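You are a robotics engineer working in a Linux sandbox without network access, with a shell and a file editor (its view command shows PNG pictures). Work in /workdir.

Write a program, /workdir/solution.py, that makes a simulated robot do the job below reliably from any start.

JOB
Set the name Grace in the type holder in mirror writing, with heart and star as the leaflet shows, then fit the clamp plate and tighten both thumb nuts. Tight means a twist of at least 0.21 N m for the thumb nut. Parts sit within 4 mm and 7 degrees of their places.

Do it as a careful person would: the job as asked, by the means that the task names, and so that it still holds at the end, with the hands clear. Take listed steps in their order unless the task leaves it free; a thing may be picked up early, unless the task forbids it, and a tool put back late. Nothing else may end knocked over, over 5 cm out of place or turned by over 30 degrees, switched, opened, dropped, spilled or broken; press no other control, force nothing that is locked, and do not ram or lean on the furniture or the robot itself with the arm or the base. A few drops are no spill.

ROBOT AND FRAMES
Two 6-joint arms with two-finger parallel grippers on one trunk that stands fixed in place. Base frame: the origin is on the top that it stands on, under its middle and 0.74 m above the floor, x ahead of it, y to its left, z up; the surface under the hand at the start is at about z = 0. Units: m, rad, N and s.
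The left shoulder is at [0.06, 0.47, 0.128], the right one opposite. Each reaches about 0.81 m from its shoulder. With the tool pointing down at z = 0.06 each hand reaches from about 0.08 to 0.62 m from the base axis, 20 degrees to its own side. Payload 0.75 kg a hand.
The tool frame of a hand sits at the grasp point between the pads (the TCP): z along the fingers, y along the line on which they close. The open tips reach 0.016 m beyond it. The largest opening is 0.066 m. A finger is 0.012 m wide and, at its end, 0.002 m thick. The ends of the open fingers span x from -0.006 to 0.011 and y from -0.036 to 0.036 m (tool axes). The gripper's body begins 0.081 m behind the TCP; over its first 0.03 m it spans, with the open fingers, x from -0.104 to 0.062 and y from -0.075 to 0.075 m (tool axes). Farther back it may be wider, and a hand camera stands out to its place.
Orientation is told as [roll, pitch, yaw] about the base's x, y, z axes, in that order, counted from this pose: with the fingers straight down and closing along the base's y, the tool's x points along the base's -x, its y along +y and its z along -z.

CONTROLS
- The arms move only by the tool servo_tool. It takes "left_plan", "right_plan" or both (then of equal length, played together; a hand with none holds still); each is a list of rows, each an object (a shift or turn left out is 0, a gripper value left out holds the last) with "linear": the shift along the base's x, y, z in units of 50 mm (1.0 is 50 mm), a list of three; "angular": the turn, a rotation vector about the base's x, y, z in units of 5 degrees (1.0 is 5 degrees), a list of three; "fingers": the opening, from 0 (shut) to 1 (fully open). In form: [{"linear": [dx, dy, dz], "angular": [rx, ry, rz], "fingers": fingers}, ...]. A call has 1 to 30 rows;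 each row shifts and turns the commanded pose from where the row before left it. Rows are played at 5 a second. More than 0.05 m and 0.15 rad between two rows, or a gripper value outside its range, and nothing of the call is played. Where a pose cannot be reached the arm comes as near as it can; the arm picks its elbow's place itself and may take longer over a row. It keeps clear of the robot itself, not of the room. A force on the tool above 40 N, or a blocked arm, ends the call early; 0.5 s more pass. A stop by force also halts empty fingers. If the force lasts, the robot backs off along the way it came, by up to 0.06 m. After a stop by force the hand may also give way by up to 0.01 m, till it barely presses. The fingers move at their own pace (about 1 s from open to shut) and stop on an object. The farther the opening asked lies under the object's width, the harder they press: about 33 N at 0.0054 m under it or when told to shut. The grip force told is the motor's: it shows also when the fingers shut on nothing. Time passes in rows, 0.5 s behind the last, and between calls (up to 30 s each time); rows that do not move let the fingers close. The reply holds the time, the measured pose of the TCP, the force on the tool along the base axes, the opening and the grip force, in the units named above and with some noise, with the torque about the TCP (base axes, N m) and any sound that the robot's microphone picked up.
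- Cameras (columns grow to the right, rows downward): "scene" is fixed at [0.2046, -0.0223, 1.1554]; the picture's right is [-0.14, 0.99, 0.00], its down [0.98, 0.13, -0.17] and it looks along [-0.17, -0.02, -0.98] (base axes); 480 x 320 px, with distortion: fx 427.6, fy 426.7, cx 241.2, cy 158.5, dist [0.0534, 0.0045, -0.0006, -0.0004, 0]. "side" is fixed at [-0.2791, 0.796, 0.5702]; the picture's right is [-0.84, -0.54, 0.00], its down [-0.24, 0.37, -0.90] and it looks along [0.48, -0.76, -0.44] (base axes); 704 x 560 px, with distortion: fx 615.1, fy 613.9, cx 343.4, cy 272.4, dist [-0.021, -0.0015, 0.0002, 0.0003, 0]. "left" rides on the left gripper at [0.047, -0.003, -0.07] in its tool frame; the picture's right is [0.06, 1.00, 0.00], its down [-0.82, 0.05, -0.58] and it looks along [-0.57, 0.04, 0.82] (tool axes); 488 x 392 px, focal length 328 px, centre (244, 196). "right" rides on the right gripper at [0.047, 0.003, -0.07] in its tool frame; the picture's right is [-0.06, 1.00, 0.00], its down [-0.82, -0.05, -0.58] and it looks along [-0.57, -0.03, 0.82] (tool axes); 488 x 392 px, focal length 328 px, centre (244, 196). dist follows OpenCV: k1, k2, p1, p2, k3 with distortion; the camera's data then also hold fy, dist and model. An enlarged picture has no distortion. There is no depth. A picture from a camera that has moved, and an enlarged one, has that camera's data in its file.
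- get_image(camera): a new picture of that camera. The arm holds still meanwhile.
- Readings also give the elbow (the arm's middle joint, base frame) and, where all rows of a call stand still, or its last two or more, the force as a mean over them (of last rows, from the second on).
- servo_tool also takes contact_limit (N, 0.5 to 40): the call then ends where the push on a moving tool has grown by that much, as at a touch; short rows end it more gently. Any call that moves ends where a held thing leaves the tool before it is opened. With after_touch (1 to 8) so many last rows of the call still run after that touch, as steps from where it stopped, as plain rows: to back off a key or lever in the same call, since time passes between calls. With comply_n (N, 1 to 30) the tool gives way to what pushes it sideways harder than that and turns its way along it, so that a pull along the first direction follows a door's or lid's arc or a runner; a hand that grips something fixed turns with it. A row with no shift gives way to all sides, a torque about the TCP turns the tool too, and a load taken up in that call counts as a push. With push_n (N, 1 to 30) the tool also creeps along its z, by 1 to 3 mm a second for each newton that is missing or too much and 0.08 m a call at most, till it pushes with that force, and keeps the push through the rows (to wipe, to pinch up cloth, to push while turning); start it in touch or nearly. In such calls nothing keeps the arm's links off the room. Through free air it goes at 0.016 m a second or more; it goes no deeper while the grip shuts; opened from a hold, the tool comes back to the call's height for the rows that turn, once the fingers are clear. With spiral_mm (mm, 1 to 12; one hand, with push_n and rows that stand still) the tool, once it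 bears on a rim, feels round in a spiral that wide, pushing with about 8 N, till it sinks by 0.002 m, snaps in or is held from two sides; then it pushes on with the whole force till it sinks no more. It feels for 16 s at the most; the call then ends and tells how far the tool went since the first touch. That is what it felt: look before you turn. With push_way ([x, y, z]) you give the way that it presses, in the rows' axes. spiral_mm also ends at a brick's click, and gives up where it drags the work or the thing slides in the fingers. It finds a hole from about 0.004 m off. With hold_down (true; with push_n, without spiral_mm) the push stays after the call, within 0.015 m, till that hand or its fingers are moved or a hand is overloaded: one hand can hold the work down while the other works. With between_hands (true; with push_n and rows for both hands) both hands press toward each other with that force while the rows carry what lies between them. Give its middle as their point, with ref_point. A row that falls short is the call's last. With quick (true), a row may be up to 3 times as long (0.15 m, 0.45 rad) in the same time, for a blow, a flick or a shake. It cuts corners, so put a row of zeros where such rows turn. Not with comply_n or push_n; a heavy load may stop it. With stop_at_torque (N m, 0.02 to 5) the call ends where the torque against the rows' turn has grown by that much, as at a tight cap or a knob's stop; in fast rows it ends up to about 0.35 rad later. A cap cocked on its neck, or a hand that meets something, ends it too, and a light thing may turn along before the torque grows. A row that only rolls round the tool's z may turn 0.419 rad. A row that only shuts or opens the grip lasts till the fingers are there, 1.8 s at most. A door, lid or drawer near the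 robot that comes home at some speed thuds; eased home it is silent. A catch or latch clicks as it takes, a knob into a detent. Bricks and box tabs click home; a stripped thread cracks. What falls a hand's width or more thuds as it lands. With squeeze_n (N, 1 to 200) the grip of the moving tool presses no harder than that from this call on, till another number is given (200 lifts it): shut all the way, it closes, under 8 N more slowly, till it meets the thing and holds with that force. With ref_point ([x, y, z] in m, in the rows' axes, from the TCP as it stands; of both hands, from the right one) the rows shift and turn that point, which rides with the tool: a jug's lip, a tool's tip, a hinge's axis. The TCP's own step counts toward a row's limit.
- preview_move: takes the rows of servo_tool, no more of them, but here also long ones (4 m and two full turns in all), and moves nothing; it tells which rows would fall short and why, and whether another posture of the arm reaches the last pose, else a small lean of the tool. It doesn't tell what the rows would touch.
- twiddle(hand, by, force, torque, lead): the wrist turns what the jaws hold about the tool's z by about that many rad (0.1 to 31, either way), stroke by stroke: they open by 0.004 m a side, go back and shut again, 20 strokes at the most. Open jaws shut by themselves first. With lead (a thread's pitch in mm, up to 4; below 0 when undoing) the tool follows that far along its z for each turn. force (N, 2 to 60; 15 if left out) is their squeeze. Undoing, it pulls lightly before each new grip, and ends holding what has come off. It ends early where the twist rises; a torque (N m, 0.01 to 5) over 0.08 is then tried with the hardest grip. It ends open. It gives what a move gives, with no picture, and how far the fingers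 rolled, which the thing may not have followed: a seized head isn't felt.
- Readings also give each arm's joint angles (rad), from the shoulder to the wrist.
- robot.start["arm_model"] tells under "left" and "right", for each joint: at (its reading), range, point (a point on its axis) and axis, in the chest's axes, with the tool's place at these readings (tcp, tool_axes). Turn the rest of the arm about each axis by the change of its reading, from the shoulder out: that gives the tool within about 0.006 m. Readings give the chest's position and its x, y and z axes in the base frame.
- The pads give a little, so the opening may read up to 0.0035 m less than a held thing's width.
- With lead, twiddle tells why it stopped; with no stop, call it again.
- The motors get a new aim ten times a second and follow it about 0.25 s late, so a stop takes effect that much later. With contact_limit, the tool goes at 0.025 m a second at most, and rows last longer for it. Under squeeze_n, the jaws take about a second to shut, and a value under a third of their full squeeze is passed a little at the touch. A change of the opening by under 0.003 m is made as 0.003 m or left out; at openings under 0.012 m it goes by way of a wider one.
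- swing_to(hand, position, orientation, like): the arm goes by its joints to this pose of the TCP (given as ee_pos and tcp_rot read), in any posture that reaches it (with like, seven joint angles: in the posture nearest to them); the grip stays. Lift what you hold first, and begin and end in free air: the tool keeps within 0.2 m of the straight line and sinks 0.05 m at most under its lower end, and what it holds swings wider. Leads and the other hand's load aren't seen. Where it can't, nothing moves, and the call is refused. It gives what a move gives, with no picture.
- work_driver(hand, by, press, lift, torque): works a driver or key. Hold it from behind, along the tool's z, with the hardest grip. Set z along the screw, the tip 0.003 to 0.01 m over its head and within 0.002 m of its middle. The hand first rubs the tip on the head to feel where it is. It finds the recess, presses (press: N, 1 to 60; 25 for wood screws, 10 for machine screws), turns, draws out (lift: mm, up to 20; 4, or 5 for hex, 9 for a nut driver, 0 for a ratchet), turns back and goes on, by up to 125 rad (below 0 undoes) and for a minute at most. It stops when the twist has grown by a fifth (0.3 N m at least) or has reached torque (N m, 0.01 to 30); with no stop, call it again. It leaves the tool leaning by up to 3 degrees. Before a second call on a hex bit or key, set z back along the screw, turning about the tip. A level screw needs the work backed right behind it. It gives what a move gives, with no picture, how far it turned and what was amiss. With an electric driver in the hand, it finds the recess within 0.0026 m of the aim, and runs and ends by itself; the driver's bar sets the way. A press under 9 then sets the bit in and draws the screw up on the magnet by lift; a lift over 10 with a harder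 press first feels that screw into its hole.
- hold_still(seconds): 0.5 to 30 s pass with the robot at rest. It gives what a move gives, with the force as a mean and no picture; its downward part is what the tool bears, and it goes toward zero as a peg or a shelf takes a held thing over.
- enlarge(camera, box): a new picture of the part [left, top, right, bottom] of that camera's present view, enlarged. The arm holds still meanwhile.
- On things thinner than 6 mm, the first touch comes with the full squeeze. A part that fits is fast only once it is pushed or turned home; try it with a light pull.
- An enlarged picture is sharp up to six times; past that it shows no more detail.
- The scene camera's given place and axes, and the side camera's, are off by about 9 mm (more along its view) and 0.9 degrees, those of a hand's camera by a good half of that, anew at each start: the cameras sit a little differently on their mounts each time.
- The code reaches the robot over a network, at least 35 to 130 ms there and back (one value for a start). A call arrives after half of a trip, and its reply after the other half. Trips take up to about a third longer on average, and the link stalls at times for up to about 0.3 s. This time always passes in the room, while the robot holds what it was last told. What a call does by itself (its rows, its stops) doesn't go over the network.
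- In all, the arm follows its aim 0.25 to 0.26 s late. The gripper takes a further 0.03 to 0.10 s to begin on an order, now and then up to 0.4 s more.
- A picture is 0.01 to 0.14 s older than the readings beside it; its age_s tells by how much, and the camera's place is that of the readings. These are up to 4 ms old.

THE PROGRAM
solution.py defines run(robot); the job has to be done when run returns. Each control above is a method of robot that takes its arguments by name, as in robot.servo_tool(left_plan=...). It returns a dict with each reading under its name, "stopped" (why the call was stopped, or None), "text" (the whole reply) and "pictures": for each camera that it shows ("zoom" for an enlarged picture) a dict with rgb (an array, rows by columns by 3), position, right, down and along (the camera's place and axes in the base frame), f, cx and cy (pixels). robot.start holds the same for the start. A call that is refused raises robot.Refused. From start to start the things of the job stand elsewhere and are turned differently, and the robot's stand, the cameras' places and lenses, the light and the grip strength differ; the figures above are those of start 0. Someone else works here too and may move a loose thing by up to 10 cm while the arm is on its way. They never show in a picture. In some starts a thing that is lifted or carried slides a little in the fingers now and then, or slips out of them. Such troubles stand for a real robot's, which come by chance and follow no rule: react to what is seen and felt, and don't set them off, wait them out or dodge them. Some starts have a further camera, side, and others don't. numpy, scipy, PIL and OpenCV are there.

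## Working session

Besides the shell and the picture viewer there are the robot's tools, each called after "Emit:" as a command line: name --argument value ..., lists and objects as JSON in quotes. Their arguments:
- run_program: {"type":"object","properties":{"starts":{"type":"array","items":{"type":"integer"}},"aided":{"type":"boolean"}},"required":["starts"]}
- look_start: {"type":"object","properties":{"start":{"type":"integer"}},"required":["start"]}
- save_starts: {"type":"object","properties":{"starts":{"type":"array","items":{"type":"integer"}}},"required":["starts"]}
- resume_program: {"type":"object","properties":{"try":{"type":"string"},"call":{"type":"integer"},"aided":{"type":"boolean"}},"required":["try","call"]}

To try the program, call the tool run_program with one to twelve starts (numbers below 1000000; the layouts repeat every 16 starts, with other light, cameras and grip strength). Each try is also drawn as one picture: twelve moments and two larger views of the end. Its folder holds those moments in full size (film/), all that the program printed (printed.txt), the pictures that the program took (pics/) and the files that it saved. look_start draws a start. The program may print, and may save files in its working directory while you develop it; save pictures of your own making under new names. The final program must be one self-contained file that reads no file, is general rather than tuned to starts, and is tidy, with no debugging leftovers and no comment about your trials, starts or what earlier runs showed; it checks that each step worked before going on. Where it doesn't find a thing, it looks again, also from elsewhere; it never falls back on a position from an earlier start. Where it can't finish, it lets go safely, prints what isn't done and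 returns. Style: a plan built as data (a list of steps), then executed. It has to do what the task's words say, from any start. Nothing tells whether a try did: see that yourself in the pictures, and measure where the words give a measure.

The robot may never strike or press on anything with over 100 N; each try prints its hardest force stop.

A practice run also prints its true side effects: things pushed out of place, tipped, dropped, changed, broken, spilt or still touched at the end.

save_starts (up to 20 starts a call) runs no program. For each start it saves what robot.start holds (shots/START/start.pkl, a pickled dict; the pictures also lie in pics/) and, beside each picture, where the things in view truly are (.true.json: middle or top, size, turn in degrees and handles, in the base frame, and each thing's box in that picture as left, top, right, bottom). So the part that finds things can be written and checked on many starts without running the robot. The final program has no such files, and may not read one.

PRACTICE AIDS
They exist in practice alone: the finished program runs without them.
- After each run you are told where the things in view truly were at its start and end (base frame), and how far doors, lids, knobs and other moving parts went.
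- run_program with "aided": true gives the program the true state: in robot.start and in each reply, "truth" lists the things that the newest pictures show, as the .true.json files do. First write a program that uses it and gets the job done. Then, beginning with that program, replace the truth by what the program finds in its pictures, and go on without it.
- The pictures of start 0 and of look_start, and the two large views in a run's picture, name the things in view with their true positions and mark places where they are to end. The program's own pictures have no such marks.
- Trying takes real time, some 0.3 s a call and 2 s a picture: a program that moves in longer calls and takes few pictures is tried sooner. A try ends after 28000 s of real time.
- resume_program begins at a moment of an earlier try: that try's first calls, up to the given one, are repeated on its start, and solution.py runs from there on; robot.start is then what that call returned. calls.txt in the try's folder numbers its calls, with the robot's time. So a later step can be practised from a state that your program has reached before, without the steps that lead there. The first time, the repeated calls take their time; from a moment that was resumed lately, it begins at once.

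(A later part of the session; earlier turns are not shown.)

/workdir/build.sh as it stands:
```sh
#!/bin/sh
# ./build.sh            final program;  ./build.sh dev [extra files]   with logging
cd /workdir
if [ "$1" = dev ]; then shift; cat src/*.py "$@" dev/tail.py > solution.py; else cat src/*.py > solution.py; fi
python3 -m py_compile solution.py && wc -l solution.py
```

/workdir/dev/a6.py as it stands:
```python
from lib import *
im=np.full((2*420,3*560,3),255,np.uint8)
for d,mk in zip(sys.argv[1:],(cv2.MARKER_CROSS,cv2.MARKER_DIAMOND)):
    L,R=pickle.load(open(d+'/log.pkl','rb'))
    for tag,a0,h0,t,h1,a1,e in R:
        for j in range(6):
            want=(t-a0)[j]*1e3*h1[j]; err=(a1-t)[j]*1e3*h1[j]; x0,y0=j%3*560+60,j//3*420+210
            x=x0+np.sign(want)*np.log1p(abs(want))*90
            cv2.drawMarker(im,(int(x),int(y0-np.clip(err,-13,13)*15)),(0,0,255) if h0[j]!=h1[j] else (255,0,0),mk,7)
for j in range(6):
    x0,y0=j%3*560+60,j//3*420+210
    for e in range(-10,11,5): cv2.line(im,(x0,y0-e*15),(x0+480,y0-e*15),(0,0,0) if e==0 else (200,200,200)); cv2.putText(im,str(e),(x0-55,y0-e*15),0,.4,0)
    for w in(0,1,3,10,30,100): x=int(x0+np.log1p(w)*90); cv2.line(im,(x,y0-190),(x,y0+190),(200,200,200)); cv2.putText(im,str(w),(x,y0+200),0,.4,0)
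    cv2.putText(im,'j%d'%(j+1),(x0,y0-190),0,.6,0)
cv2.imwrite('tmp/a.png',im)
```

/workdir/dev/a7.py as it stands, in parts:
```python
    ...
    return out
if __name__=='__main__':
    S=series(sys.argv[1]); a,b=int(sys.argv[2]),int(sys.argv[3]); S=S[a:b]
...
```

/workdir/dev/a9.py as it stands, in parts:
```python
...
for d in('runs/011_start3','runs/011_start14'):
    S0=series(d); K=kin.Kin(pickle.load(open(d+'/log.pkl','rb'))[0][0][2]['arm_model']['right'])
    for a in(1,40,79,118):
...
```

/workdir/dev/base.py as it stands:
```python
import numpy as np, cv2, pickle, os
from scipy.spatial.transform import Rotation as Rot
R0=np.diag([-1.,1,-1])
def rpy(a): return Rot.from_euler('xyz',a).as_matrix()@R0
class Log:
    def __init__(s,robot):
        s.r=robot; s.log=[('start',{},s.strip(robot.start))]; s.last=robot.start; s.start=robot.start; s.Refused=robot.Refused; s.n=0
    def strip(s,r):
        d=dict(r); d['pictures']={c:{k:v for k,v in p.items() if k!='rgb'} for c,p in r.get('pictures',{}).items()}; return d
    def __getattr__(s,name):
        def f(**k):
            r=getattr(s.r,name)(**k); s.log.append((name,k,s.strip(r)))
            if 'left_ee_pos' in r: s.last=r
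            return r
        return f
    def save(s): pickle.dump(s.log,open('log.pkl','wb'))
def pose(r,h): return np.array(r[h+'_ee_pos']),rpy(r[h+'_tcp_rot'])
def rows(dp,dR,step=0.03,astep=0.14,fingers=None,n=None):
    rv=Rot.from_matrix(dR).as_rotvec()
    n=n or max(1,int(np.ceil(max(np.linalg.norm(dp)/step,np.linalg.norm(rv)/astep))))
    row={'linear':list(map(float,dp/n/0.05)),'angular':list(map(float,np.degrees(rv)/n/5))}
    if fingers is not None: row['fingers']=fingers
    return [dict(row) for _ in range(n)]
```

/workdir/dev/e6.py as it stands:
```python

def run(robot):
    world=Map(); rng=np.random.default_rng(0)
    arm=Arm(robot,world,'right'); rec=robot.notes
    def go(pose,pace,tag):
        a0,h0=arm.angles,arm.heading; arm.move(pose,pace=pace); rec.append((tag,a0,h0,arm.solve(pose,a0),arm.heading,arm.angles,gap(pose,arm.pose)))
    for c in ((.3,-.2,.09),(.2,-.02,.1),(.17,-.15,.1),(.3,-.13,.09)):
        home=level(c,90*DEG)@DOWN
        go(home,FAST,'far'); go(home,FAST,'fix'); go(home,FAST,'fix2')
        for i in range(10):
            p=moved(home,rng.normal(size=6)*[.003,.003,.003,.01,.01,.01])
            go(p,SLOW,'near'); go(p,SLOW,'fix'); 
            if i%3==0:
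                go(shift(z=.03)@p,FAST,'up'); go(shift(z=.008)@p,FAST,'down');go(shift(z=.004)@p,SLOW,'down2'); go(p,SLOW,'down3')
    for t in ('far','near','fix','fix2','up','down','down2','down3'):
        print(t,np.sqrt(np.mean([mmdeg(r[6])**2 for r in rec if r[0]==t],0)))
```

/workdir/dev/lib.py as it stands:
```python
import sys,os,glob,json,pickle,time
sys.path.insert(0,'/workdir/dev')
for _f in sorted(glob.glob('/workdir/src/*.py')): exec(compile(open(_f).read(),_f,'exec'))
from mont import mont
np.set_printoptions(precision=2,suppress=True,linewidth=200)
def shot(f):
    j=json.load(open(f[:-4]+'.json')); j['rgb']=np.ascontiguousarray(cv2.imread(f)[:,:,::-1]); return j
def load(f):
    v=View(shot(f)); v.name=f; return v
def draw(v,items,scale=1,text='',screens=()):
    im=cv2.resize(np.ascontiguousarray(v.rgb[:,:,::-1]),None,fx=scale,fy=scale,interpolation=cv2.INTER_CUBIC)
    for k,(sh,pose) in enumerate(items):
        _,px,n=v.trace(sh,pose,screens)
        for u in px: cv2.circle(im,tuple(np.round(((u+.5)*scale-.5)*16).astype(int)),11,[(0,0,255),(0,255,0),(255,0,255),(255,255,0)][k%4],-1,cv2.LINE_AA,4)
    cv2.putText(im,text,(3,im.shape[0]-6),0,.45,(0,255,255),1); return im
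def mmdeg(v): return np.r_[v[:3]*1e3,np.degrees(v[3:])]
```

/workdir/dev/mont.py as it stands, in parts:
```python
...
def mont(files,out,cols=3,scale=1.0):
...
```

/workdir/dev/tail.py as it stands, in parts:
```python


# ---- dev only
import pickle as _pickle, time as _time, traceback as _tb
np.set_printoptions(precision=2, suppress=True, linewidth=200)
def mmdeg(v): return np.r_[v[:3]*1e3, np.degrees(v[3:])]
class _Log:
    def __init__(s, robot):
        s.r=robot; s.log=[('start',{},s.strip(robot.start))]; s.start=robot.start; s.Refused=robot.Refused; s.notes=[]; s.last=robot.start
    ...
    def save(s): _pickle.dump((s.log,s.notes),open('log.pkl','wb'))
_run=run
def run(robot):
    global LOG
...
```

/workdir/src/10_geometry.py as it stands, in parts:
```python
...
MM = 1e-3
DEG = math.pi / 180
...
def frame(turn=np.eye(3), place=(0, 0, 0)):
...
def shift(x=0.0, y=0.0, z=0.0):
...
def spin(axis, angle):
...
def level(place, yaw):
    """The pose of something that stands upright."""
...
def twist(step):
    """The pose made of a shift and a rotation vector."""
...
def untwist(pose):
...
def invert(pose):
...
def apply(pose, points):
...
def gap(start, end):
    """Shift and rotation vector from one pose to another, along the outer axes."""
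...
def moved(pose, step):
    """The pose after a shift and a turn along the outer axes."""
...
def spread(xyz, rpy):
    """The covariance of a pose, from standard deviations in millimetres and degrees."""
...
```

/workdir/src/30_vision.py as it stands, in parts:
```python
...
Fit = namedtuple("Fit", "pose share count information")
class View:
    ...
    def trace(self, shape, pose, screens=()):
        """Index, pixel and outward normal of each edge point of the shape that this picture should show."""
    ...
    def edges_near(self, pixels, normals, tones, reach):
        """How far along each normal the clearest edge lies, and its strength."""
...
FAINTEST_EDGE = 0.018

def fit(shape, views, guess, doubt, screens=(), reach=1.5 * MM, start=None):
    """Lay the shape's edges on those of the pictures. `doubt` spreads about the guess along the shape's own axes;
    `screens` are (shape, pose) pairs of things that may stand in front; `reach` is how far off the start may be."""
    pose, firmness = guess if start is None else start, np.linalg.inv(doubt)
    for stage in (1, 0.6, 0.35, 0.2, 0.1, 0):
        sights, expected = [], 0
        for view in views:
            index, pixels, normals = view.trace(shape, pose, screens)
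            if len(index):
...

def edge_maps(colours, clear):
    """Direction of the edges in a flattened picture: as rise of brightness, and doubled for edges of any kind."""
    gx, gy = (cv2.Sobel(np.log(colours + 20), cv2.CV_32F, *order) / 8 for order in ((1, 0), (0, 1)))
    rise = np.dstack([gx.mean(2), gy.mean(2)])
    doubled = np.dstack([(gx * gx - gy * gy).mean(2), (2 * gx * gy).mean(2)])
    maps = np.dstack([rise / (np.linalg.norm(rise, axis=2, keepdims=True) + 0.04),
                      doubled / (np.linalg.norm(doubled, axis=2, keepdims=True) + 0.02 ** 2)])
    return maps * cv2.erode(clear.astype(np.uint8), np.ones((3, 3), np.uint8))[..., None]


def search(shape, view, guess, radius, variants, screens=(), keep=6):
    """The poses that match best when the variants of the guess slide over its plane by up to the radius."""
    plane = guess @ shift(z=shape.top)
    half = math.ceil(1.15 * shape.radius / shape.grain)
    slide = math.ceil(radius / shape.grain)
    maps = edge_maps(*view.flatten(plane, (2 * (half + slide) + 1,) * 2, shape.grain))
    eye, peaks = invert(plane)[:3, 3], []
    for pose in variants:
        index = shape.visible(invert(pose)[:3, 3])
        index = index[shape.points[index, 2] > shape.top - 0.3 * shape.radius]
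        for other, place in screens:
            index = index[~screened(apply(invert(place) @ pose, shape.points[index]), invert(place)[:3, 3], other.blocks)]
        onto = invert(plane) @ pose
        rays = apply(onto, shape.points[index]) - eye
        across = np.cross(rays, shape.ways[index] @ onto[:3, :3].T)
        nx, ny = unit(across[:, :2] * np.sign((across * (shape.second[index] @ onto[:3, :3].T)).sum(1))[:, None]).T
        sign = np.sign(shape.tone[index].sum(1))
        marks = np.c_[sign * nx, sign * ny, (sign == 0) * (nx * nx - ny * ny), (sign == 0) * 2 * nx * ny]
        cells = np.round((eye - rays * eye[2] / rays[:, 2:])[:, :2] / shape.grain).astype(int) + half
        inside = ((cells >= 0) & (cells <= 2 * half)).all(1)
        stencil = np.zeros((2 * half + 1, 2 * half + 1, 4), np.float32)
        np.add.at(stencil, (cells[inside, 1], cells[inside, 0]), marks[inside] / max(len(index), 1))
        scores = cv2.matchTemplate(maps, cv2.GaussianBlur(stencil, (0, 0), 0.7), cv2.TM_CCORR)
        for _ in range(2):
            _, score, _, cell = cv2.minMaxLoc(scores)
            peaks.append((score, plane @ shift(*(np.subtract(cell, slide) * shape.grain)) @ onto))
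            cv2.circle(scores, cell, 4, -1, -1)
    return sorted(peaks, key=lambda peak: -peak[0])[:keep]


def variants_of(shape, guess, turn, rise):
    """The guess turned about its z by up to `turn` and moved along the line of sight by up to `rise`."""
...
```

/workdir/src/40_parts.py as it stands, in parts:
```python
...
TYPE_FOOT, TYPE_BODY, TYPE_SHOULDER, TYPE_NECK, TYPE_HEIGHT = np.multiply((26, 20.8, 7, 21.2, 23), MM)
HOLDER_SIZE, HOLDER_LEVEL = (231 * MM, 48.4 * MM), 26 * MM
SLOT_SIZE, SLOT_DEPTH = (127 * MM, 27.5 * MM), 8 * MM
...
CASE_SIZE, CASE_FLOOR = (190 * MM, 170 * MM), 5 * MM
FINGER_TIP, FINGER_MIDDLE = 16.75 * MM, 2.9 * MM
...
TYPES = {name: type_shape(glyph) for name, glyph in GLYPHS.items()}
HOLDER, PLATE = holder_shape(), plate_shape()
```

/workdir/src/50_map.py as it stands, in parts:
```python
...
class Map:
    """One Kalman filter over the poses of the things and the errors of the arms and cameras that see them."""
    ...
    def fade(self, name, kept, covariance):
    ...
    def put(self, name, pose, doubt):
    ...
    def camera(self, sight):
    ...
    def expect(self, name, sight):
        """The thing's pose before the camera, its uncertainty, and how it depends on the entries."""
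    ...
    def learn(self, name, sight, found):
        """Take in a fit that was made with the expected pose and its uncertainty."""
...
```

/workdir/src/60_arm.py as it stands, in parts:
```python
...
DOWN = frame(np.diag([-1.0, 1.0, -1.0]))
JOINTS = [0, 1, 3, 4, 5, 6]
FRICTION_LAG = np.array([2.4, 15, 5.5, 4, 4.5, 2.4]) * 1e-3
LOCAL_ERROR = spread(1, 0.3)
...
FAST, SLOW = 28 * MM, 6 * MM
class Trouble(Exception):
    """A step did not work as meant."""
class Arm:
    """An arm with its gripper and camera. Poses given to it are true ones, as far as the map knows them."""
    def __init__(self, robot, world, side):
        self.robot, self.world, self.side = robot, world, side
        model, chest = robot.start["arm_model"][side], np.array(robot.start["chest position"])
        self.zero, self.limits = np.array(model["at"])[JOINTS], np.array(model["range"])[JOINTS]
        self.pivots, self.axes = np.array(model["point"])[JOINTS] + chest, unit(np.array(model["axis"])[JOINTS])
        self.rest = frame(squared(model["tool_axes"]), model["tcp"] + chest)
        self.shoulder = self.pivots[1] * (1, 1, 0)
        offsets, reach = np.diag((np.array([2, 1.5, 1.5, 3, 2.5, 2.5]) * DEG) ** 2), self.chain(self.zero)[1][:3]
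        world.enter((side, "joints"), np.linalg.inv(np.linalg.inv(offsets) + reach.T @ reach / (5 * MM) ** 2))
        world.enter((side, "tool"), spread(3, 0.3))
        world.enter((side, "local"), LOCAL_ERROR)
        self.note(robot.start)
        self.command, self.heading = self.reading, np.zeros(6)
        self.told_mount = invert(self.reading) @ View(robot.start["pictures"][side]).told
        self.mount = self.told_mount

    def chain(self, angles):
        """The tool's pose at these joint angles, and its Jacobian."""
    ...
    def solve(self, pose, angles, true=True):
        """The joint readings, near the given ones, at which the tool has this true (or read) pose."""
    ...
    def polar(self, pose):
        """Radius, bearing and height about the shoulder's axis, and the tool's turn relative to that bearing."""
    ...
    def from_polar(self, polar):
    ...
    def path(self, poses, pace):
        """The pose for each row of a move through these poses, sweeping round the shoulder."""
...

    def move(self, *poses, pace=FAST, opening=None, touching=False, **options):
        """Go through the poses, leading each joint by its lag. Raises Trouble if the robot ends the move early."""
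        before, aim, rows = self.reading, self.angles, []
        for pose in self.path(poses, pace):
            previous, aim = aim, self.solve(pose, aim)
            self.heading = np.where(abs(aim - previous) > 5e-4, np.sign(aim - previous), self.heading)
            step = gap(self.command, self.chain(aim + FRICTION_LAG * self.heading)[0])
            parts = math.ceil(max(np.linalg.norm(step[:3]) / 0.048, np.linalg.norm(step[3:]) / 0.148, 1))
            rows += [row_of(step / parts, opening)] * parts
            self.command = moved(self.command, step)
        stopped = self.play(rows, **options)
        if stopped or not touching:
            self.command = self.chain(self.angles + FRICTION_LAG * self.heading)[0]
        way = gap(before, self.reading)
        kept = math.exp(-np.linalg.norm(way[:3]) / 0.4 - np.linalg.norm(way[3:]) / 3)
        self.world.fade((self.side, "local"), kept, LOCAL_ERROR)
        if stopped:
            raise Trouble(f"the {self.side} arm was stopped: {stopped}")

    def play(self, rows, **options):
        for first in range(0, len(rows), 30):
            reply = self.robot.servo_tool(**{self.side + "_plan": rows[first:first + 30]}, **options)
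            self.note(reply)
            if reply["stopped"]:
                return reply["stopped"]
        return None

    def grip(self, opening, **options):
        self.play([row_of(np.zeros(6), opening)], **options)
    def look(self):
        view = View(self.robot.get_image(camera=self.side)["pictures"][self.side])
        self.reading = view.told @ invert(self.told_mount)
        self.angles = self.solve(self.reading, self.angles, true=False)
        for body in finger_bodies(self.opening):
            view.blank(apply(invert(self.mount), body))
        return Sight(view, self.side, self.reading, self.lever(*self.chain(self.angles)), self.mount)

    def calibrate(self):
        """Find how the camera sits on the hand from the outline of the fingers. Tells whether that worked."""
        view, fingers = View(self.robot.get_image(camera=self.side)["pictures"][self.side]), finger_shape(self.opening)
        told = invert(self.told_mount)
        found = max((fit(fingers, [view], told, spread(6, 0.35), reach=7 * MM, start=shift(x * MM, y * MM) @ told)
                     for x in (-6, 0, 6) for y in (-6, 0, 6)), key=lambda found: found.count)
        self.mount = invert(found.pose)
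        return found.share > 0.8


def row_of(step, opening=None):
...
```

```bash
cd /workdir && python3 - <<'EOF'
s=open('src/60_arm.py').read()
a=s.index("    def move(self"); b=s.index("    def play(self")
s=s[:a]+'''    def move(self, *poses, pace=FAST, opening=None, touching=False, **options):
        """Go through the poses. Each joint is led by its lag, given time to arrive and then left slack.
        Raises Trouble if the robot ends the move early."""
        before, aims, commands, heading = self.reading, [self.angles], [], np.zeros(6)
        for pose in self.path(poses, pace):
            aims.append(self.solve(pose, aims[-1]))
            change = np.clip((aims[-1] - aims[-2]) / SMALLEST_TURN, -1, 1)
            heading = np.where(change * heading > 0, np.clip(heading + change, -1, 1), change)
            commands.append(aims[-1] + FRICTION_LAG * heading)
        commands += [commands[-1]] * (2 if pace > SLOW else 1) + [aims[-1]]
        rows = []
        for angles in commands:
            step = gap(self.command, self.chain(angles)[0])
            parts = math.ceil(max(np.linalg.norm(step[:3]) / 0.048, np.linalg.norm(step[3:]) / 0.148, 1))
            rows += [row_of(step / parts, opening)] * parts
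            self.command = moved(self.command, step)
        stopped = self.play(rows, **options)
        miss = gap(self.command, self.reading)
        if stopped or not touching:
            astray = stopped or np.linalg.norm(miss[:3]) > 4 * MM or np.linalg.norm(miss[3:]) > 0.7 * DEG
            self.command = moved(self.command, miss * (1 if astray else 0.5))
        way = gap(before, self.reading)
        kept = math.exp(-np.linalg.norm(way[:3]) / 0.4 - np.linalg.norm(way[3:]) / 3)
        self.world.fade((self.side, "local"), kept, LOCAL_ERROR)
        if stopped:
            raise Trouble(f"the {self.side} arm was stopped: {stopped}")

'''+s[b:]
s=s.replace("FRICTION_LAG = np.array([2.4, 15, 5.5, 4, 4.5, 2.4]) * 1e-3","FRICTION_LAG, SMALLEST_TURN = np.array([3, 17, 7, 2.3, 4, 2]) * 1e-3, 1.5e-3")
s=s.replace("self.command, self.heading = self.reading, np.zeros(6)","self.command = self.reading")
open('src/60_arm.py','w').write(s)
s=open('dev/e6.py').read()
s=s.replace("a0,h0=arm.angles,arm.heading; arm.move(pose,pace=pace); rec.append((tag,a0,h0,arm.solve(pose,a0),arm.heading,arm.angles,gap(pose,arm.pose)))","a0=arm.angles; arm.move(pose,pace=pace); t=arm.solve(pose,a0); rec.append((tag,a0,np.sign(t-a0)*(1 if pace>SLOW else -1),t,np.sign(t-a0),arm.angles,gap(pose,arm.pose)))")
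open('dev/e6.py','w').write(s)
EOF
./build.sh dev dev/e6.py && python3 dev/fake.py 14 | tail -1
```

```text
693 solution.py
calls 157 time 116.1999999999997 cpu 1.2
```

Emit:
run_program --starts '[3]'

```text
start 3: the program ran to its end; ended at 218 s after 156 calls; force stops 0; side effects: none; picture: runs/012_start3/film.png
truly, at the start (base frame, m): star type middle [0.178, 0.11, 0.017], turned -118.0 degrees; letter e type middle [0.275, 0.184, 0.017], turned -121.0 degrees; letter c type middle [0.27, 0.062, 0.017], turned -118.0 degrees; letter a type middle [0.321, 0.159, 0.017], turned -121.0 degrees; letter r type middle [0.229, 0.208, 0.017], turned -121.0 degrees; letter g type middle [0.25, 0.135, 0.017], turned -115.0 degrees; heart type middle [0.204, 0.159, 0.017], turned -115.0 degrees; clamp plate middle [0.339, -0.271, 0.017], turned -101.0 degrees; thumb nut middle [0.131, -0.365, 0.008], turned 163.0 degrees; thumb nut middle [0.423, -0.184, 0.008], turned 30.0 degrees; letter b type middle [0.296, 0.111, 0.017], turned -115.0 degrees; type case middle [0.25, 0.135, 0.004], turned -118.0 degrees; letter k type middle [0.224, 0.086, 0.017], turned -118.0 degrees; type holder middle [0.25, -0.213, 0.024], turned -90.0 degrees; plate rest middle [0.339, -0.271, 0.007], turned -101.0 degrees; leaflet middle [0.569, -0.225, 0.133], turned -90.0 degrees
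truly, at the end (base frame, m): star type middle [0.178, 0.11, 0.017], turned -118.0 degrees; letter e type middle [0.275, 0.184, 0.017], turned -121.0 degrees; letter c type middle [0.27, 0.062, 0.017], turned -118.0 degrees; letter a type middle [0.321, 0.159, 0.017], turned -121.0 degrees; letter r type middle [0.229, 0.208, 0.017], turned -121.0 degrees; letter g type middle [0.25, 0.135, 0.017], turned -115.0 degrees; heart type middle [0.204, 0.159, 0.017], turned -115.0 degrees; clamp plate middle [0.339, -0.271, 0.017], turned -101.0 degrees; thumb nut middle [0.131, -0.365, 0.008], turned 163.0 degrees; thumb nut middle [0.423, -0.184, 0.008], turned 30.0 degrees; type holder middle [0.25, -0.213, 0.024], turned -90.0 degrees; plate rest middle [0.339, -0.271, 0.007], turned -101.0 degrees; letter k type middle [0.224, 0.086, 0.017], turned -118.0 degrees; letter b type middle [0.296, 0.111, 0.017], turned -115.0 degrees; type case middle [0.25, 0.135, 0.004], turned -118.0 degrees; leaflet middle [0.569, -0.225, 0.133], turned -90.0 degrees
far [1.49 1.62 3.51 0.3  0.99 0.2 ]
near [0.59 0.71 1.88 0.17 0.16 0.16]
fix [0.55 0.57 1.09 0.13 0.14 0.13]
fix2 [0.4  1.08 1.51 0.32 0.16 0.23]
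up [1.02 1.13 0.91 0.12 0.17 0.14]
down [0.89 0.99 1.58 0.2  0.15 0.15]
down2 [0.56 0.71 1.   0.16 0.08 0.11]
down3 [0.51 0.66 0.82 0.09 0.1  0.2 ]
calls 157 time 217.4 cpu 1.1
```

```bash
cd /workdir && python3 dev/a6.py runs/012_start3
```

```text
(no output)
```

View /workdir/tmp/a.png

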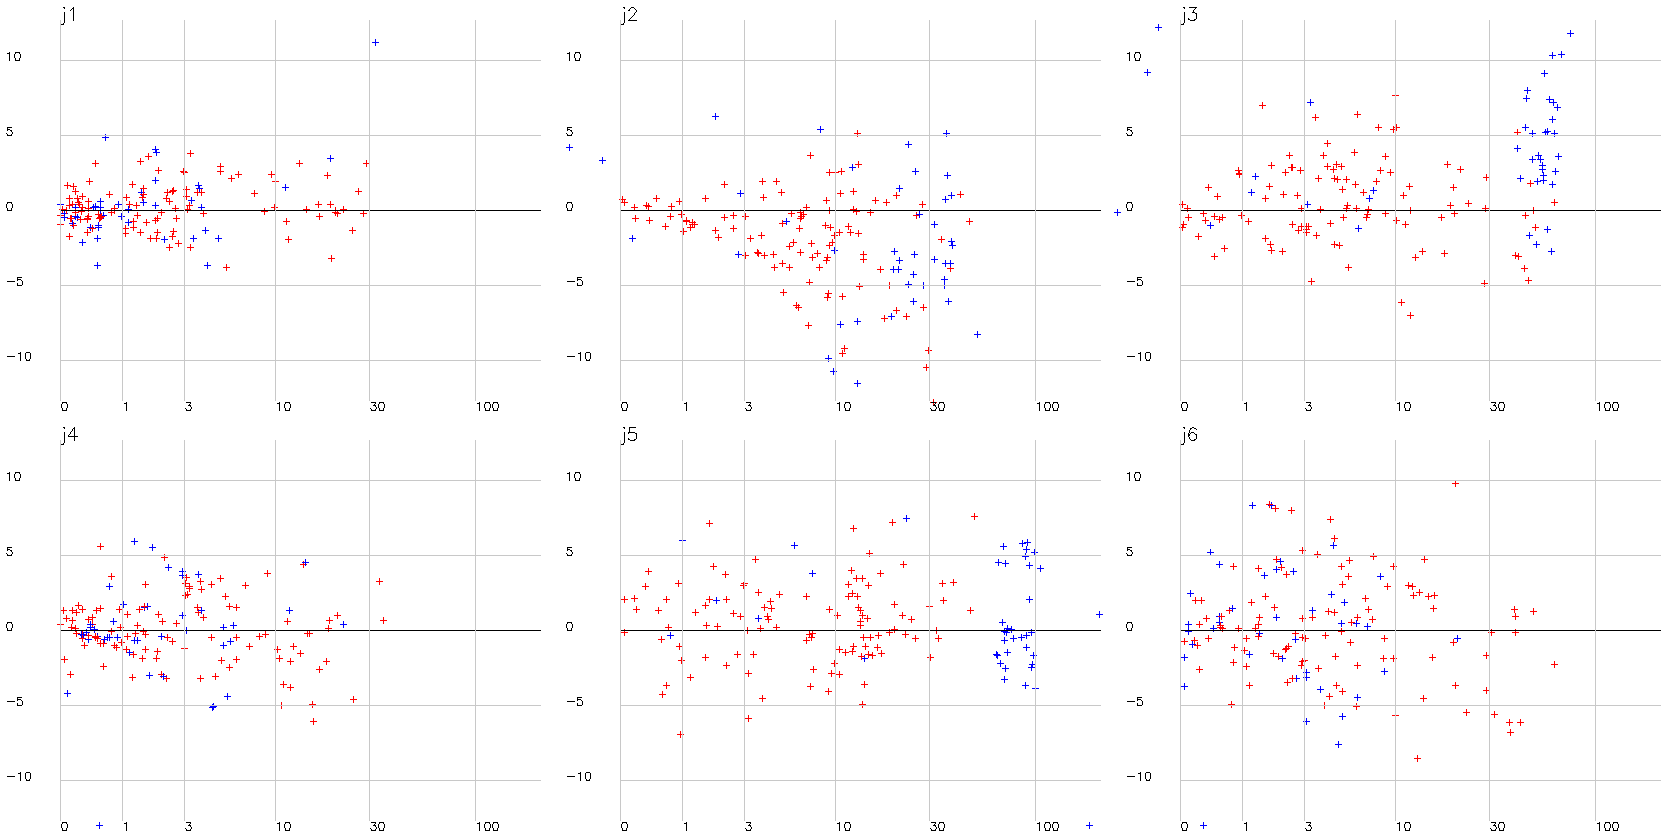

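```bash
cd /workdir && python3 - <<'EOF'
s=open('src/60_arm.py').read()
s=s.replace("np.array([3, 17, 7, 2.3, 4, 2])","np.array([2.7, 19, 5.5, 2.2, 3.5, 2])")
s=s.replace('''        self.mount = self.told_mount
''','''        self.mount = self.told_mount
        self.load, self.hold = None, np.eye(4)
''')
open('src/60_arm.py','w').write(s)
s=open('src/30_vision.py').read()
s=s.rstrip('\n')+'''


def locate(shape, view, guess, doubt, screens=()):
    """The best fit of the shape anywhere that the doubt about the guess allows."""
    sigma = np.sqrt(np.diag(doubt))
    radius, starts = 3 * np.linalg.norm(sigma[:3]) / 1.4, [guess]
    if radius > 2.5 * shape.grain:
        variants = variants_of(shape, guess, min(2.5 * sigma[5], math.pi), 2 * sigma[2])
        starts += [pose for _, pose in search(shape, view, guess, radius, variants, screens)]
    reach = min(radius, 2.5 * shape.grain)
    return max((fit(shape, view, guess, doubt, screens, reach, start) for start in starts), key=lambda found: found.count)
'''
a=s.index("def fit("); b=s.index("def edge_maps")
s=s[:a]+'''def fit(shape, view, guess, doubt, screens=(), reach=1.5 * MM, start=None):
    """Lay the shape's edges on those of the picture. `doubt` is the guess's covariance along the shape's own axes;
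    `screens` are (shape, pose) pairs of things that may stand in front; `reach` is how far off the start may be."""
    pose, firmness = guess if start is None else start, np.linalg.inv(doubt)
    for stage in (1, 0.6, 0.35, 0.2, 0.1, 0):
        index, pixels, normals = view.trace(shape, pose, screens)
        if len(index) < 12:
            return Fit(guess, 0.0, 0, np.zeros((6, 6)))
        own = shape.points[index]
        span = np.clip(stage * reach * view.focal / np.median(apply(pose, own)[:, 2]), 2, 30)
        offset, strength = view.edges_near(pixels, normals, shape.tone[index], round(span))
        lines = (normals * (pixels - view.centre)).sum(1) + offset
        weight = (strength > FAINTEST_EDGE) * np.minimum(strength / (4 * FAINTEST_EDGE), 1)
        for narrowing in (1, 0.6, 0.4, 0.3):
            points = apply(pose, own)
            along = (normals * points[:, :2]).sum(1) * view.focal / points[:, 2]
            slope = np.c_[normals * view.focal, -along] / points[:, 2:] @ pose[:3, :3]
            slope, miss = np.c_[slope, np.cross(own, slope)], lines - along
            trust = weight / (1 + (miss / (narrowing * span)) ** 2) ** 2 * min(1, 100 / len(own)) / (span / 2) ** 2
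            information = slope.T * trust @ slope
            pull = slope.T @ (trust * miss) - firmness @ untwist(invert(guess) @ pose)
            pose = pose @ twist(np.linalg.solve(information + firmness, pull))
    count = int(((abs(miss) < 1) & (weight > 0)).sum())
    return Fit(pose, count / len(index), count, information)


'''+s[b:]
s=s.replace("screens=(), keep=6)","screens=(), keep=4)")
open('src/30_vision.py','w').write(s)
s=open('src/60_arm.py').read()
s=s.replace("fit(fingers, [view],","fit(fingers, view,")
open('src/60_arm.py','w').write(s)
EOF
cat > src/80_job.py <<'EOF'


# ------------------------------------------------------------------ the job

ROW = ["star", "E", "C", "A", "R", "G", "heart"]
TRAVEL_LEVEL = 58 * MM
REACH = 0.56
HALF_TURN = spin(Z, math.pi)


def within(miss, xyz, rpy):
    return (abs(miss) <= np.sqrt(np.diag(spread(xyz, rpy)))).all()


class Job:
    def __init__(self, robot):
        self.robot, self.world = robot, Map()
        self.left, self.right = (Arm(robot, self.world, side) for side in ("left", "right"))
        self.placed = []

    # -------------------------------------------------------------- seeing

    def screens(self, arm, sight, name):
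        """The things that may hide part of the named one."""
        world, eye = self.world, invert(self.world.camera(sight))
        others = [(world.shapes[other], eye @ world.poses[other]) for other in ["holder"] + self.placed if other != name]
        if arm.load not in (None, name):
            others.append((world.shapes[arm.load], invert(arm.mount) @ arm.hold))
        return others

    def see(self, arm, sight, name):
        """Find the thing in this picture and enter that in the map. Tells whether it was there."""
        shape = self.world.shapes[name]
        guess, doubt, _ = self.world.expect(name, sight)
        found = locate(shape, sight.view, guess, doubt, self.screens(arm, sight, name))
        if found.share < 0.55 or found.count < 40:
            return False
        self.world.learn(name, sight, found)
        return True

    def see_load(self, arm, sight):
        """Find how the load sits between the fingers."""
        shape, guess = self.world.shapes[arm.load], invert(arm.mount) @ arm.hold
        for slack in (0.4, 2.5):
            found = locate(shape, sight.view, guess, spread(np.multiply((1, 0.5, 1), slack), (1, 2 * slack + 1, 1)))
            if found.share > 0.65:
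                arm.hold = arm.mount @ found.pose
                return
        raise Trouble(f"{arm.load} is not seen in the hand")

    def watch(self, arm, marks):
        sight = arm.look()
        if arm.load:
            self.see_load(arm, sight)
        seen = [self.see(arm, sight, name) for name in marks]
        if marks and not seen[0]:
            raise Trouble(f"{marks[0]} is not seen")

    # -------------------------------------------------------------- moving

    def steer(self, arm, marks, goal, xyz, rpy):
        """Look and correct till the load, or the empty tool, has this pose relative to the first mark."""
        for _ in range(8):
            self.watch(arm, marks)
            target = self.world.poses[marks[0]] @ goal
            if within(untwist(invert(target) @ arm.pose @ arm.hold), xyz, rpy):
                return
            arm.move(target @ invert(arm.hold), pace=SLOW)
        raise Trouble(f"the {arm.side} hand does not come to rest over {marks[0]}")

    def travel(self, arm, pose, opening=None):
        """Go up, across and down to this pose of the tool."""
        lowest = TRAVEL_LEVEL + (abs(arm.hold[2, 3]) if arm.load else FINGER_TIP)
        above = [shift(z=max(0, lowest - end[2, 3])) @ end for end in (arm.pose, pose)]
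        arm.move(*above, pose, opening=opening)

    def park(self, arm):
        radius, bearing = (0.22, -30 * DEG) if arm is self.left else (0.2, 75 * DEG)
        self.travel(arm, arm.from_polar(np.array([radius, bearing, 0.12, 0, 0, 0])))

    def reaches(self, arm, pose):
        return arm.polar(pose)[0] < REACH

    def pick(self, arm, name, grasp, width, height, opening):
        """Take a thing with the tool at `grasp` in its frame."""
        world = self.world
        clear = height + FINGER_TIP - grasp[2, 3]
        self.travel(arm, world.poses[name] @ shift(z=clear + 45 * MM) @ grasp, opening)
        self.watch(arm, [name])
        hover = shift(z=clear + 5 * MM) @ grasp
        arm.move(world.poses[name] @ hover)
        self.steer(arm, [name], hover, (2, 2.5, 4), 2)
        arm.move(world.poses[name] @ grasp, pace=SLOW)
        self.steer(arm, [name], grasp, (1.2, 1.2, 1.5), 1.5)
        hold = invert(arm.pose) @ world.poses[name]
        arm.grip(0)
        if not width - 4.5 * MM < arm.opening < width + 1.5 * MM:
            raise Trouble(f"the fingers did not close on {name}")
        arm.load, arm.hold = name, shift(y=-hold[1, 3]) @ hold
        arm.move(shift(z=10 * MM) @ arm.pose, pace=SLOW)
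        self.watch(arm, [])

    def release(self, arm, opening, pose, doubt):
        """Let go of the load, which is then expected at this pose, and lift the hand."""
        name = arm.load
        arm.grip(opening)
        arm.load, arm.hold = None, np.eye(4)
        self.world.put(name, pose, doubt)
        arm.move(shift(z=30 * MM) @ arm.pose, pace=2 * SLOW)

    # -------------------------------------------------------------- types

    def pick_type(self, arm, name):
        pose = self.world.poses[name]
        grasp = DOWN @ shift(x=-1 * MM, z=-11 * MM - FINGER_TIP)
        grasp = min((grasp, HALF_TURN @ grasp), key=lambda way: abs(arm.polar(pose @ way)[5])) if arm is self.left else HALF_TURN @ grasp
        self.pick(arm, name, grasp, TYPE_BODY, TYPE_HEIGHT, 40 * MM)

    def bring_type(self, name):
        """Move a type that only the left hand reaches to where the right one reaches it too."""
        arm = self.left
        if self.reaches(self.right, self.world.poses[name]):
            return
        self.park(self.right)
        self.pick_type(arm, name)
        spot = self.free_spot()
        self.travel(arm, shift(z=12 * MM) @ spot @ invert(arm.hold))
        self.watch(arm, [])
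        for depth in (3, 7, 11):
            arm.move(shift(z=-depth * MM) @ spot @ invert(arm.hold), pace=SLOW, touching=True)
            print("stage", mmdeg(gap(spot, arm.pose @ arm.hold)), arm.force)
            if (arm.pose @ arm.hold)[2, 3] > -(depth - 2.5) * MM:
                break
        self.release(arm, 36 * MM, spot, spread((5, 5, 0.2), (0.1, 0.1, 3)))
        self.park(arm)

    def set_type(self, name):
        arm, world = self.right, self.world
        index, width = ROW.index(name), TYPES[name].width
        self.pick_type(arm, name)
        edge_x = sum(TYPES[other].width for other in ROW[:index]) - SLOT_SIZE[0] / 2
        play = min(2.5 * MM, (SLOT_SIZE[0] / 2 - edge_x - width) / 2)
        x = edge_x + width / 2
        marks = ["holder"] + self.placed[-1:]
        self.travel(arm, world.poses["holder"] @ shift(x + 5 * MM, 0, 30 * MM) @ invert(arm.hold))
        self.steer(arm, marks, shift(x + 5 * MM, 0, 25 * MM), (2.5, 3, 6), 2)
        self.steer(arm, marks, shift(x + 3.5 * MM, 0, 6 * MM), (2, 2, 2), 1)
        for _ in range(4):
            self.steer(arm, marks, shift(x + play, 0, 2 * MM), (max(0.4, play / MM / 2), 0.45, 1.2), 1)
            arm.move(world.poses["holder"] @ shift(x + play, 0, -SLOT_DEPTH - 2 * MM) @ invert(arm.hold), pace=SLOW / 2, touching=True)
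            self.watch(arm, marks)
            now = invert(world.poses["holder"]) @ arm.pose @ arm.hold
            print("down", name, mmdeg(untwist(shift(-x, 0, SLOT_DEPTH) @ now)), arm.force)
            if now[2, 3] < 2.5 * MM - SLOT_DEPTH:
                break
        else:
            raise Trouble(f"{name} does not go into the slot")
        arm.move(world.poses["holder"] @ shift(x - 2 * MM, 0, -SLOT_DEPTH) @ invert(arm.hold), pace=SLOW / 3, touching=True)
        self.watch(arm, marks)
        now = invert(world.poses["holder"]) @ arm.pose @ arm.hold
        print("slid", name, mmdeg(untwist(shift(-x, 0, SLOT_DEPTH) @ now)), arm.force)
        self.release(arm, 30 * MM, world.poses["holder"] @ shift(now[0, 3], now[1, 3], -SLOT_DEPTH), spread((0.7, 0.7, 0.5), (0.5, 0.5, 1.5)))
        self.placed.append(name)
        self.watch(arm, ["holder", name])
        print("set", name, mmdeg(untwist(shift(-x, 0, SLOT_DEPTH) @ invert(world.poses["holder"]) @ world.poses[name])))
EOF
cat > dev/e7.py <<'EOF'

NAMES={'star type':'star','heart type':'heart',**{f'letter {c.lower()} type':c for c in 'ABCEGKR'}}
def aided(job):
    w=job.world; T=job.robot.start['truth']; job.obst=[]
    for t in T:
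        n=t['name']; c=np.array(t['centre']); yaw=t['yaw']*DEG
        if n in NAMES: w.shapes[NAMES[n]]=TYPES[NAMES[n]]; w.put(NAMES[n],level((*c[:2],CASE_FLOOR),yaw),spread((6,6,.3),(.1,.1,3)))
        if n=='type holder': w.shapes['holder']=HOLDER; w.put('holder',level((c[0],c[1]+.0625,HOLDER_LEVEL),yaw),spread((6,6,.3),(.1,.1,1)))
        if n not in NAMES:
            sz=t['size']; job.obst+=[apply(level(c,yaw),(a*sz[0],b*sz[1],0))[:2] for a in np.linspace(-.5,.5,15) for b in np.linspace(-.5,.5,15)]
    job.obst=np.array(job.obst)
def free_spot(job):
    best=max(((min(np.linalg.norm(job.obst-(x,y),axis=1).min(),np.hypot(x,y)-.1,.06)-.1*abs(y)-.02*x,x,y) for x in np.arange(.1,.4,.005) for y in np.arange(-.1,.1,.005) if np.hypot(x-.06,abs(y)+.47)<REACH-.005))
    return level((*best[1:],0),-90*DEG)
Job.free_spot=free_spot
def run(robot):
    job=Job(robot); aided(job); print(job.left.calibrate(),job.right.calibrate(),job.free_spot()[:2,3]*1e3)
    for name in ROW:
        job.bring_type(name); job.set_type(name); print(name,'time',robot.last['time'],len(robot.log))
    job.park(job.right)
EOF
python3 - <<'EOF'
s=open('/workdir/dev/tail.py').read()
s=s.replace("_run=run\n",'''_locate=locate
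def locate(shape,view,guess,doubt,screens=()):
    t=_time.process_time(); f=_locate(shape,view,guess,doubt,screens)
    nm=lambda sh:next(k for k,v in {**TYPES,**{k:v for k,v in globals().items() if isinstance(v,Shape)}}.items() if v is sh)
    LOG.notes.append(dict(kind='fit',call=len(LOG.log)-1,shape=nm(shape),guess=guess,doubt=doubt,fit=tuple(f),screens=[(nm(a),b) for a,b in screens],clear=cv2.imencode('.png',view.clear)[1],cpu=_time.process_time()-t))
    return f
_run=run
''')
open('/workdir/dev/tail.py','w').write(s)
EOF
cat > dev/show.py <<'EOF'
# python3 dev/show.py RUN [first last [scale cols]] : list fits; overlay pictures
from lib import *
def getshape(n): return TYPES[n] if n in TYPES else globals()[n]
def loadrun(d):
    L,N=pickle.load(open(d+'/log.pkl','rb')); F=[f for f in sorted(glob.glob(d+'/pics/*.png'),key=lambda f:int(os.path.basename(f).split('_')[0])) if not os.path.basename(f).startswith('000')]
    I=[i for i,l in enumerate(L) if l[0] in('get_image','enlarge') and 'refused' not in l[2]]
    return L,[n for n in N if isinstance(n,dict) and n['kind']=='fit'],dict(zip(I,F[-len(I):]))
if __name__=='__main__':
    d=glob.glob('runs/'+sys.argv[1]+'*')[0]; L,N,P=loadrun(d); a,b=(int(sys.argv[2]),int(sys.argv[3])) if len(sys.argv)>3 else (0,9999)
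    sc=float(sys.argv[4]) if len(sys.argv)>4 else 1; cols=int(sys.argv[5]) if len(sys.argv)>5 else 4; ims=[]
    for i in sorted(P):
        if not a<=i<=b: continue
        v=load(P[i]); ns=[n for n in N if n['call']==i]
        if ns: v.clear=cv2.imdecode(ns[0]['clear'],0)
        im=cv2.resize(np.ascontiguousarray(v.rgb[:,:,::-1]),None,fx=sc,fy=sc,interpolation=cv2.INTER_CUBIC)
        for k,n in enumerate(ns):
            f=Fit(*n['fit']); print(i,n['shape'],round(f.share,2),f.count,mmdeg(untwist(invert(n['guess'])@f.pose)),'sig',mmdeg(np.sqrt(np.diag(n['doubt']))).round(1),round(n['cpu'],1))
            _,px,_=v.trace(getshape(n['shape']),f.pose,[(getshape(s),p) for s,p in n['screens']])
            for u in px: cv2.circle(im,tuple(np.round(((u+.5)*sc-.5)*16).astype(int)),10,[(0,0,255),(0,255,0),(255,0,255),(255,255,0)][k%4],-1,cv2.LINE_AA,4)
        cv2.putText(im,'%d '%i+' '.join('%s %.2f'%(n['shape'],n['fit'][1]) for n in ns[:5]),(3,im.shape[0]-6),0,.45,(0,255,255),1); ims.append(im)
    if ims: mont(ims[:16],'tmp/a.png',cols,1)
EOF
./build.sh dev dev/e7.py
```

```text
873 solution.py
```

Emit:
run_program --starts '[14]' --aided true

```text
start 14: the program ran to its end; ended at 321 s after 338 calls; force stops 0; side effects: ty heart is still touched; picture: runs/013_start14/film.png
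truly, at the start (base frame, m): star type middle [0.179, 0.005, 0.017], turned -88.0 degrees; letter e type middle [0.226, 0.118, 0.017], turned -91.0 degrees; letter c type middle [0.283, 0.01, 0.017], turned -88.0 degrees; letter a type middle [0.278, 0.12, 0.017], turned -91.0 degrees; letter r type middle [0.174, 0.115, 0.017], turned -91.0 degrees; letter g type middle [0.228, 0.063, 0.017], turned -85.0 degrees; heart type middle [0.176, 0.06, 0.017], turned -85.0 degrees; clamp plate middle [0.427, -0.072, 0.003], turned 95.0 degrees; thumb nut middle [0.122, -0.114, 0.008], turned -29.0 degrees; thumb nut middle [0.132, -0.359, 0.008], turned 171.0 degrees; type holder middle [0.3, -0.263, 0.024], turned -90.0 degrees; letter b type middle [0.28, 0.065, 0.017], turned -85.0 degrees; type case middle [0.228, 0.063, 0.004], turned -88.0 degrees; letter k type middle [0.231, 0.008, 0.017], turned -88.0 degrees; plate rest middle [0.41, -0.37, 0.007], turned -90.0 degrees; leaflet middle [0.627, -0.191, 0.133], turned -86.0 degrees
truly, at the end (base frame, m): star type middle [0.301, -0.146, 0.03], turned -90.0 degrees; letter e type middle [0.3, -0.164, 0.03], turned -90.0 degrees; letter c type middle [0.3, -0.18, 0.03], turned -90.0 degrees; letter a type middle [0.3, -0.198, 0.03], turned -90.0 degrees; letter r type middle [0.3, -0.216, 0.03], turned -90.0 degrees; letter g type middle [0.3, -0.234, 0.03], turned -90.0 degrees; heart type middle [0.3, -0.255, 0.04], turned -90.0 degrees; clamp plate middle [0.427, -0.072, 0.003], turned 95.0 degrees; thumb nut middle [0.122, -0.114, 0.008], turned -29.0 degrees; thumb nut middle [0.132, -0.359, 0.008], turned 171.0 degrees; type holder middle [0.3, -0.262, 0.024], turned -90.0 degrees; plate rest middle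 [0.41, -0.37, 0.007], turned -90.0 degrees; letter k type middle [0.231, 0.008, 0.017], turned -88.0 degrees; letter b type middle [0.28, 0.065, 0.017], turned -85.0 degrees; type case middle [0.228, 0.063, 0.004], turned -88.0 degrees; leaflet middle [0.627, -0.191, 0.133], turned -86.0 degrees
True True [355.   0.]
down star [ 2.77  0.81  0.22  0.02  0.01 -0.04] [-1.3 -0.3  1.9]
slid star [-0.26  0.8   0.43 -0.09 -0.13 -0.02] [-1.5 -2.6 -2.4]
set star [-0.43  0.85  0.09  0.33  0.17 -0.13]
star time 29.9 35
stage [-0.02 -1.2   1.1  -0.39 -0.14  0.03] [ 3.3 -7.1  8.1]
down E [ 2.36  0.3  -0.37 -0.03  0.13  0.16] [0.1 1.5 2.7]
slid E [-0.1   0.43 -0.24  0.05 -0.03  0.12] [-1.7 -3.  -1.9]
set E [ 0.15  0.38 -0.41 -0.09  0.11 -0.43]
E time 94.9 97
down C [ 2.68  0.15 -0.78  0.08 -0.28  0.26] [0.  1.2 0.7]
slid C [ 0.2   0.09 -0.3   0.02 -0.04  0.  ] [-0.9 -1.6 -0.3]
set C [ 0.6  -0.23 -0.4  -0.26  0.08 -0.17]
C time 126.4 135
stage [-0.16 -0.26  1.08 -0.37 -0.24  0.13] [ 0.9 -2.3  2.9]
down A [ 2.96  0.16 -0.65 -0.08 -0.4   0.06] [0.6 0.6 1.4]
slid A [ 0.72 -0.23 -0.45 -0.13 -0.33 -0.07] [ 0.2 -1.3 -2.3]
set A [ 0.66 -0.25 -0.42 -0.23  0.11  0.06]
A time 189.3 197
stage [ 1.25 -1.12  0.98 -0.5  -0.28 -0.22] [ 2.3 -3.1  5.4]
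down R [ 3.76  0.18 -0.94  0.05 -0.23 -0.03] [-0.4 -0.1 -1.5]
slid R [ 0.38 -0.27  0.86  0.06 -0.05  0.1 ] [-0.3 -0.3 -2.4]
set R [ 0.92 -0.44 -0.38 -0.34  0.01  0.11]
R time 252.3 257
down G [ 1.66  0.48 -1.06 -0.15 -0.02 -0.08] [0.6 1.2 6.8]
slid G [-0.49  0.46 -0.48 -0.13  0.16 -0.15] [ 0.9 -0.8 -0.6]
set G [ 0.21  0.51 -0.45 -0.01 -0.11 -0.5 ]
G time 287.5 299
Traceback (most recent call last):
  File "solution.py", line 870, in run
    try: _run(LOG)
         ~~~~^^^^^
  File "solution.py", line 837, in run
    job.bring_type(name); job.set_type(name); print(name,'time',robot.last['time'],len(robot.log))
                          ~~~~~~~~~~~~^^^^^^
  File "solution.py", line 802, in set_type
    self.steer(arm, marks, shift(x + play, 0, 2 * MM), (max(0.4, play / MM / 2), 0.45, 1.2), 1)
    ~~~~~~~~~~^^^^^^^^^^^^^^^^^^^^^^^^^^^^^^^^^^^^^^^^^^^^^^^^^^^^^^^^^^^^^^^^^^^^^^^^^^^^^^^^^
  File "solution.py", line 722, in steer
    raise Trouble(f"the {arm.side} hand does not come to rest over {marks[0]}")
<run_path>.Trouble: the right hand does not come to rest over holder

calls 339 time 320.7 cpu 8.7
```

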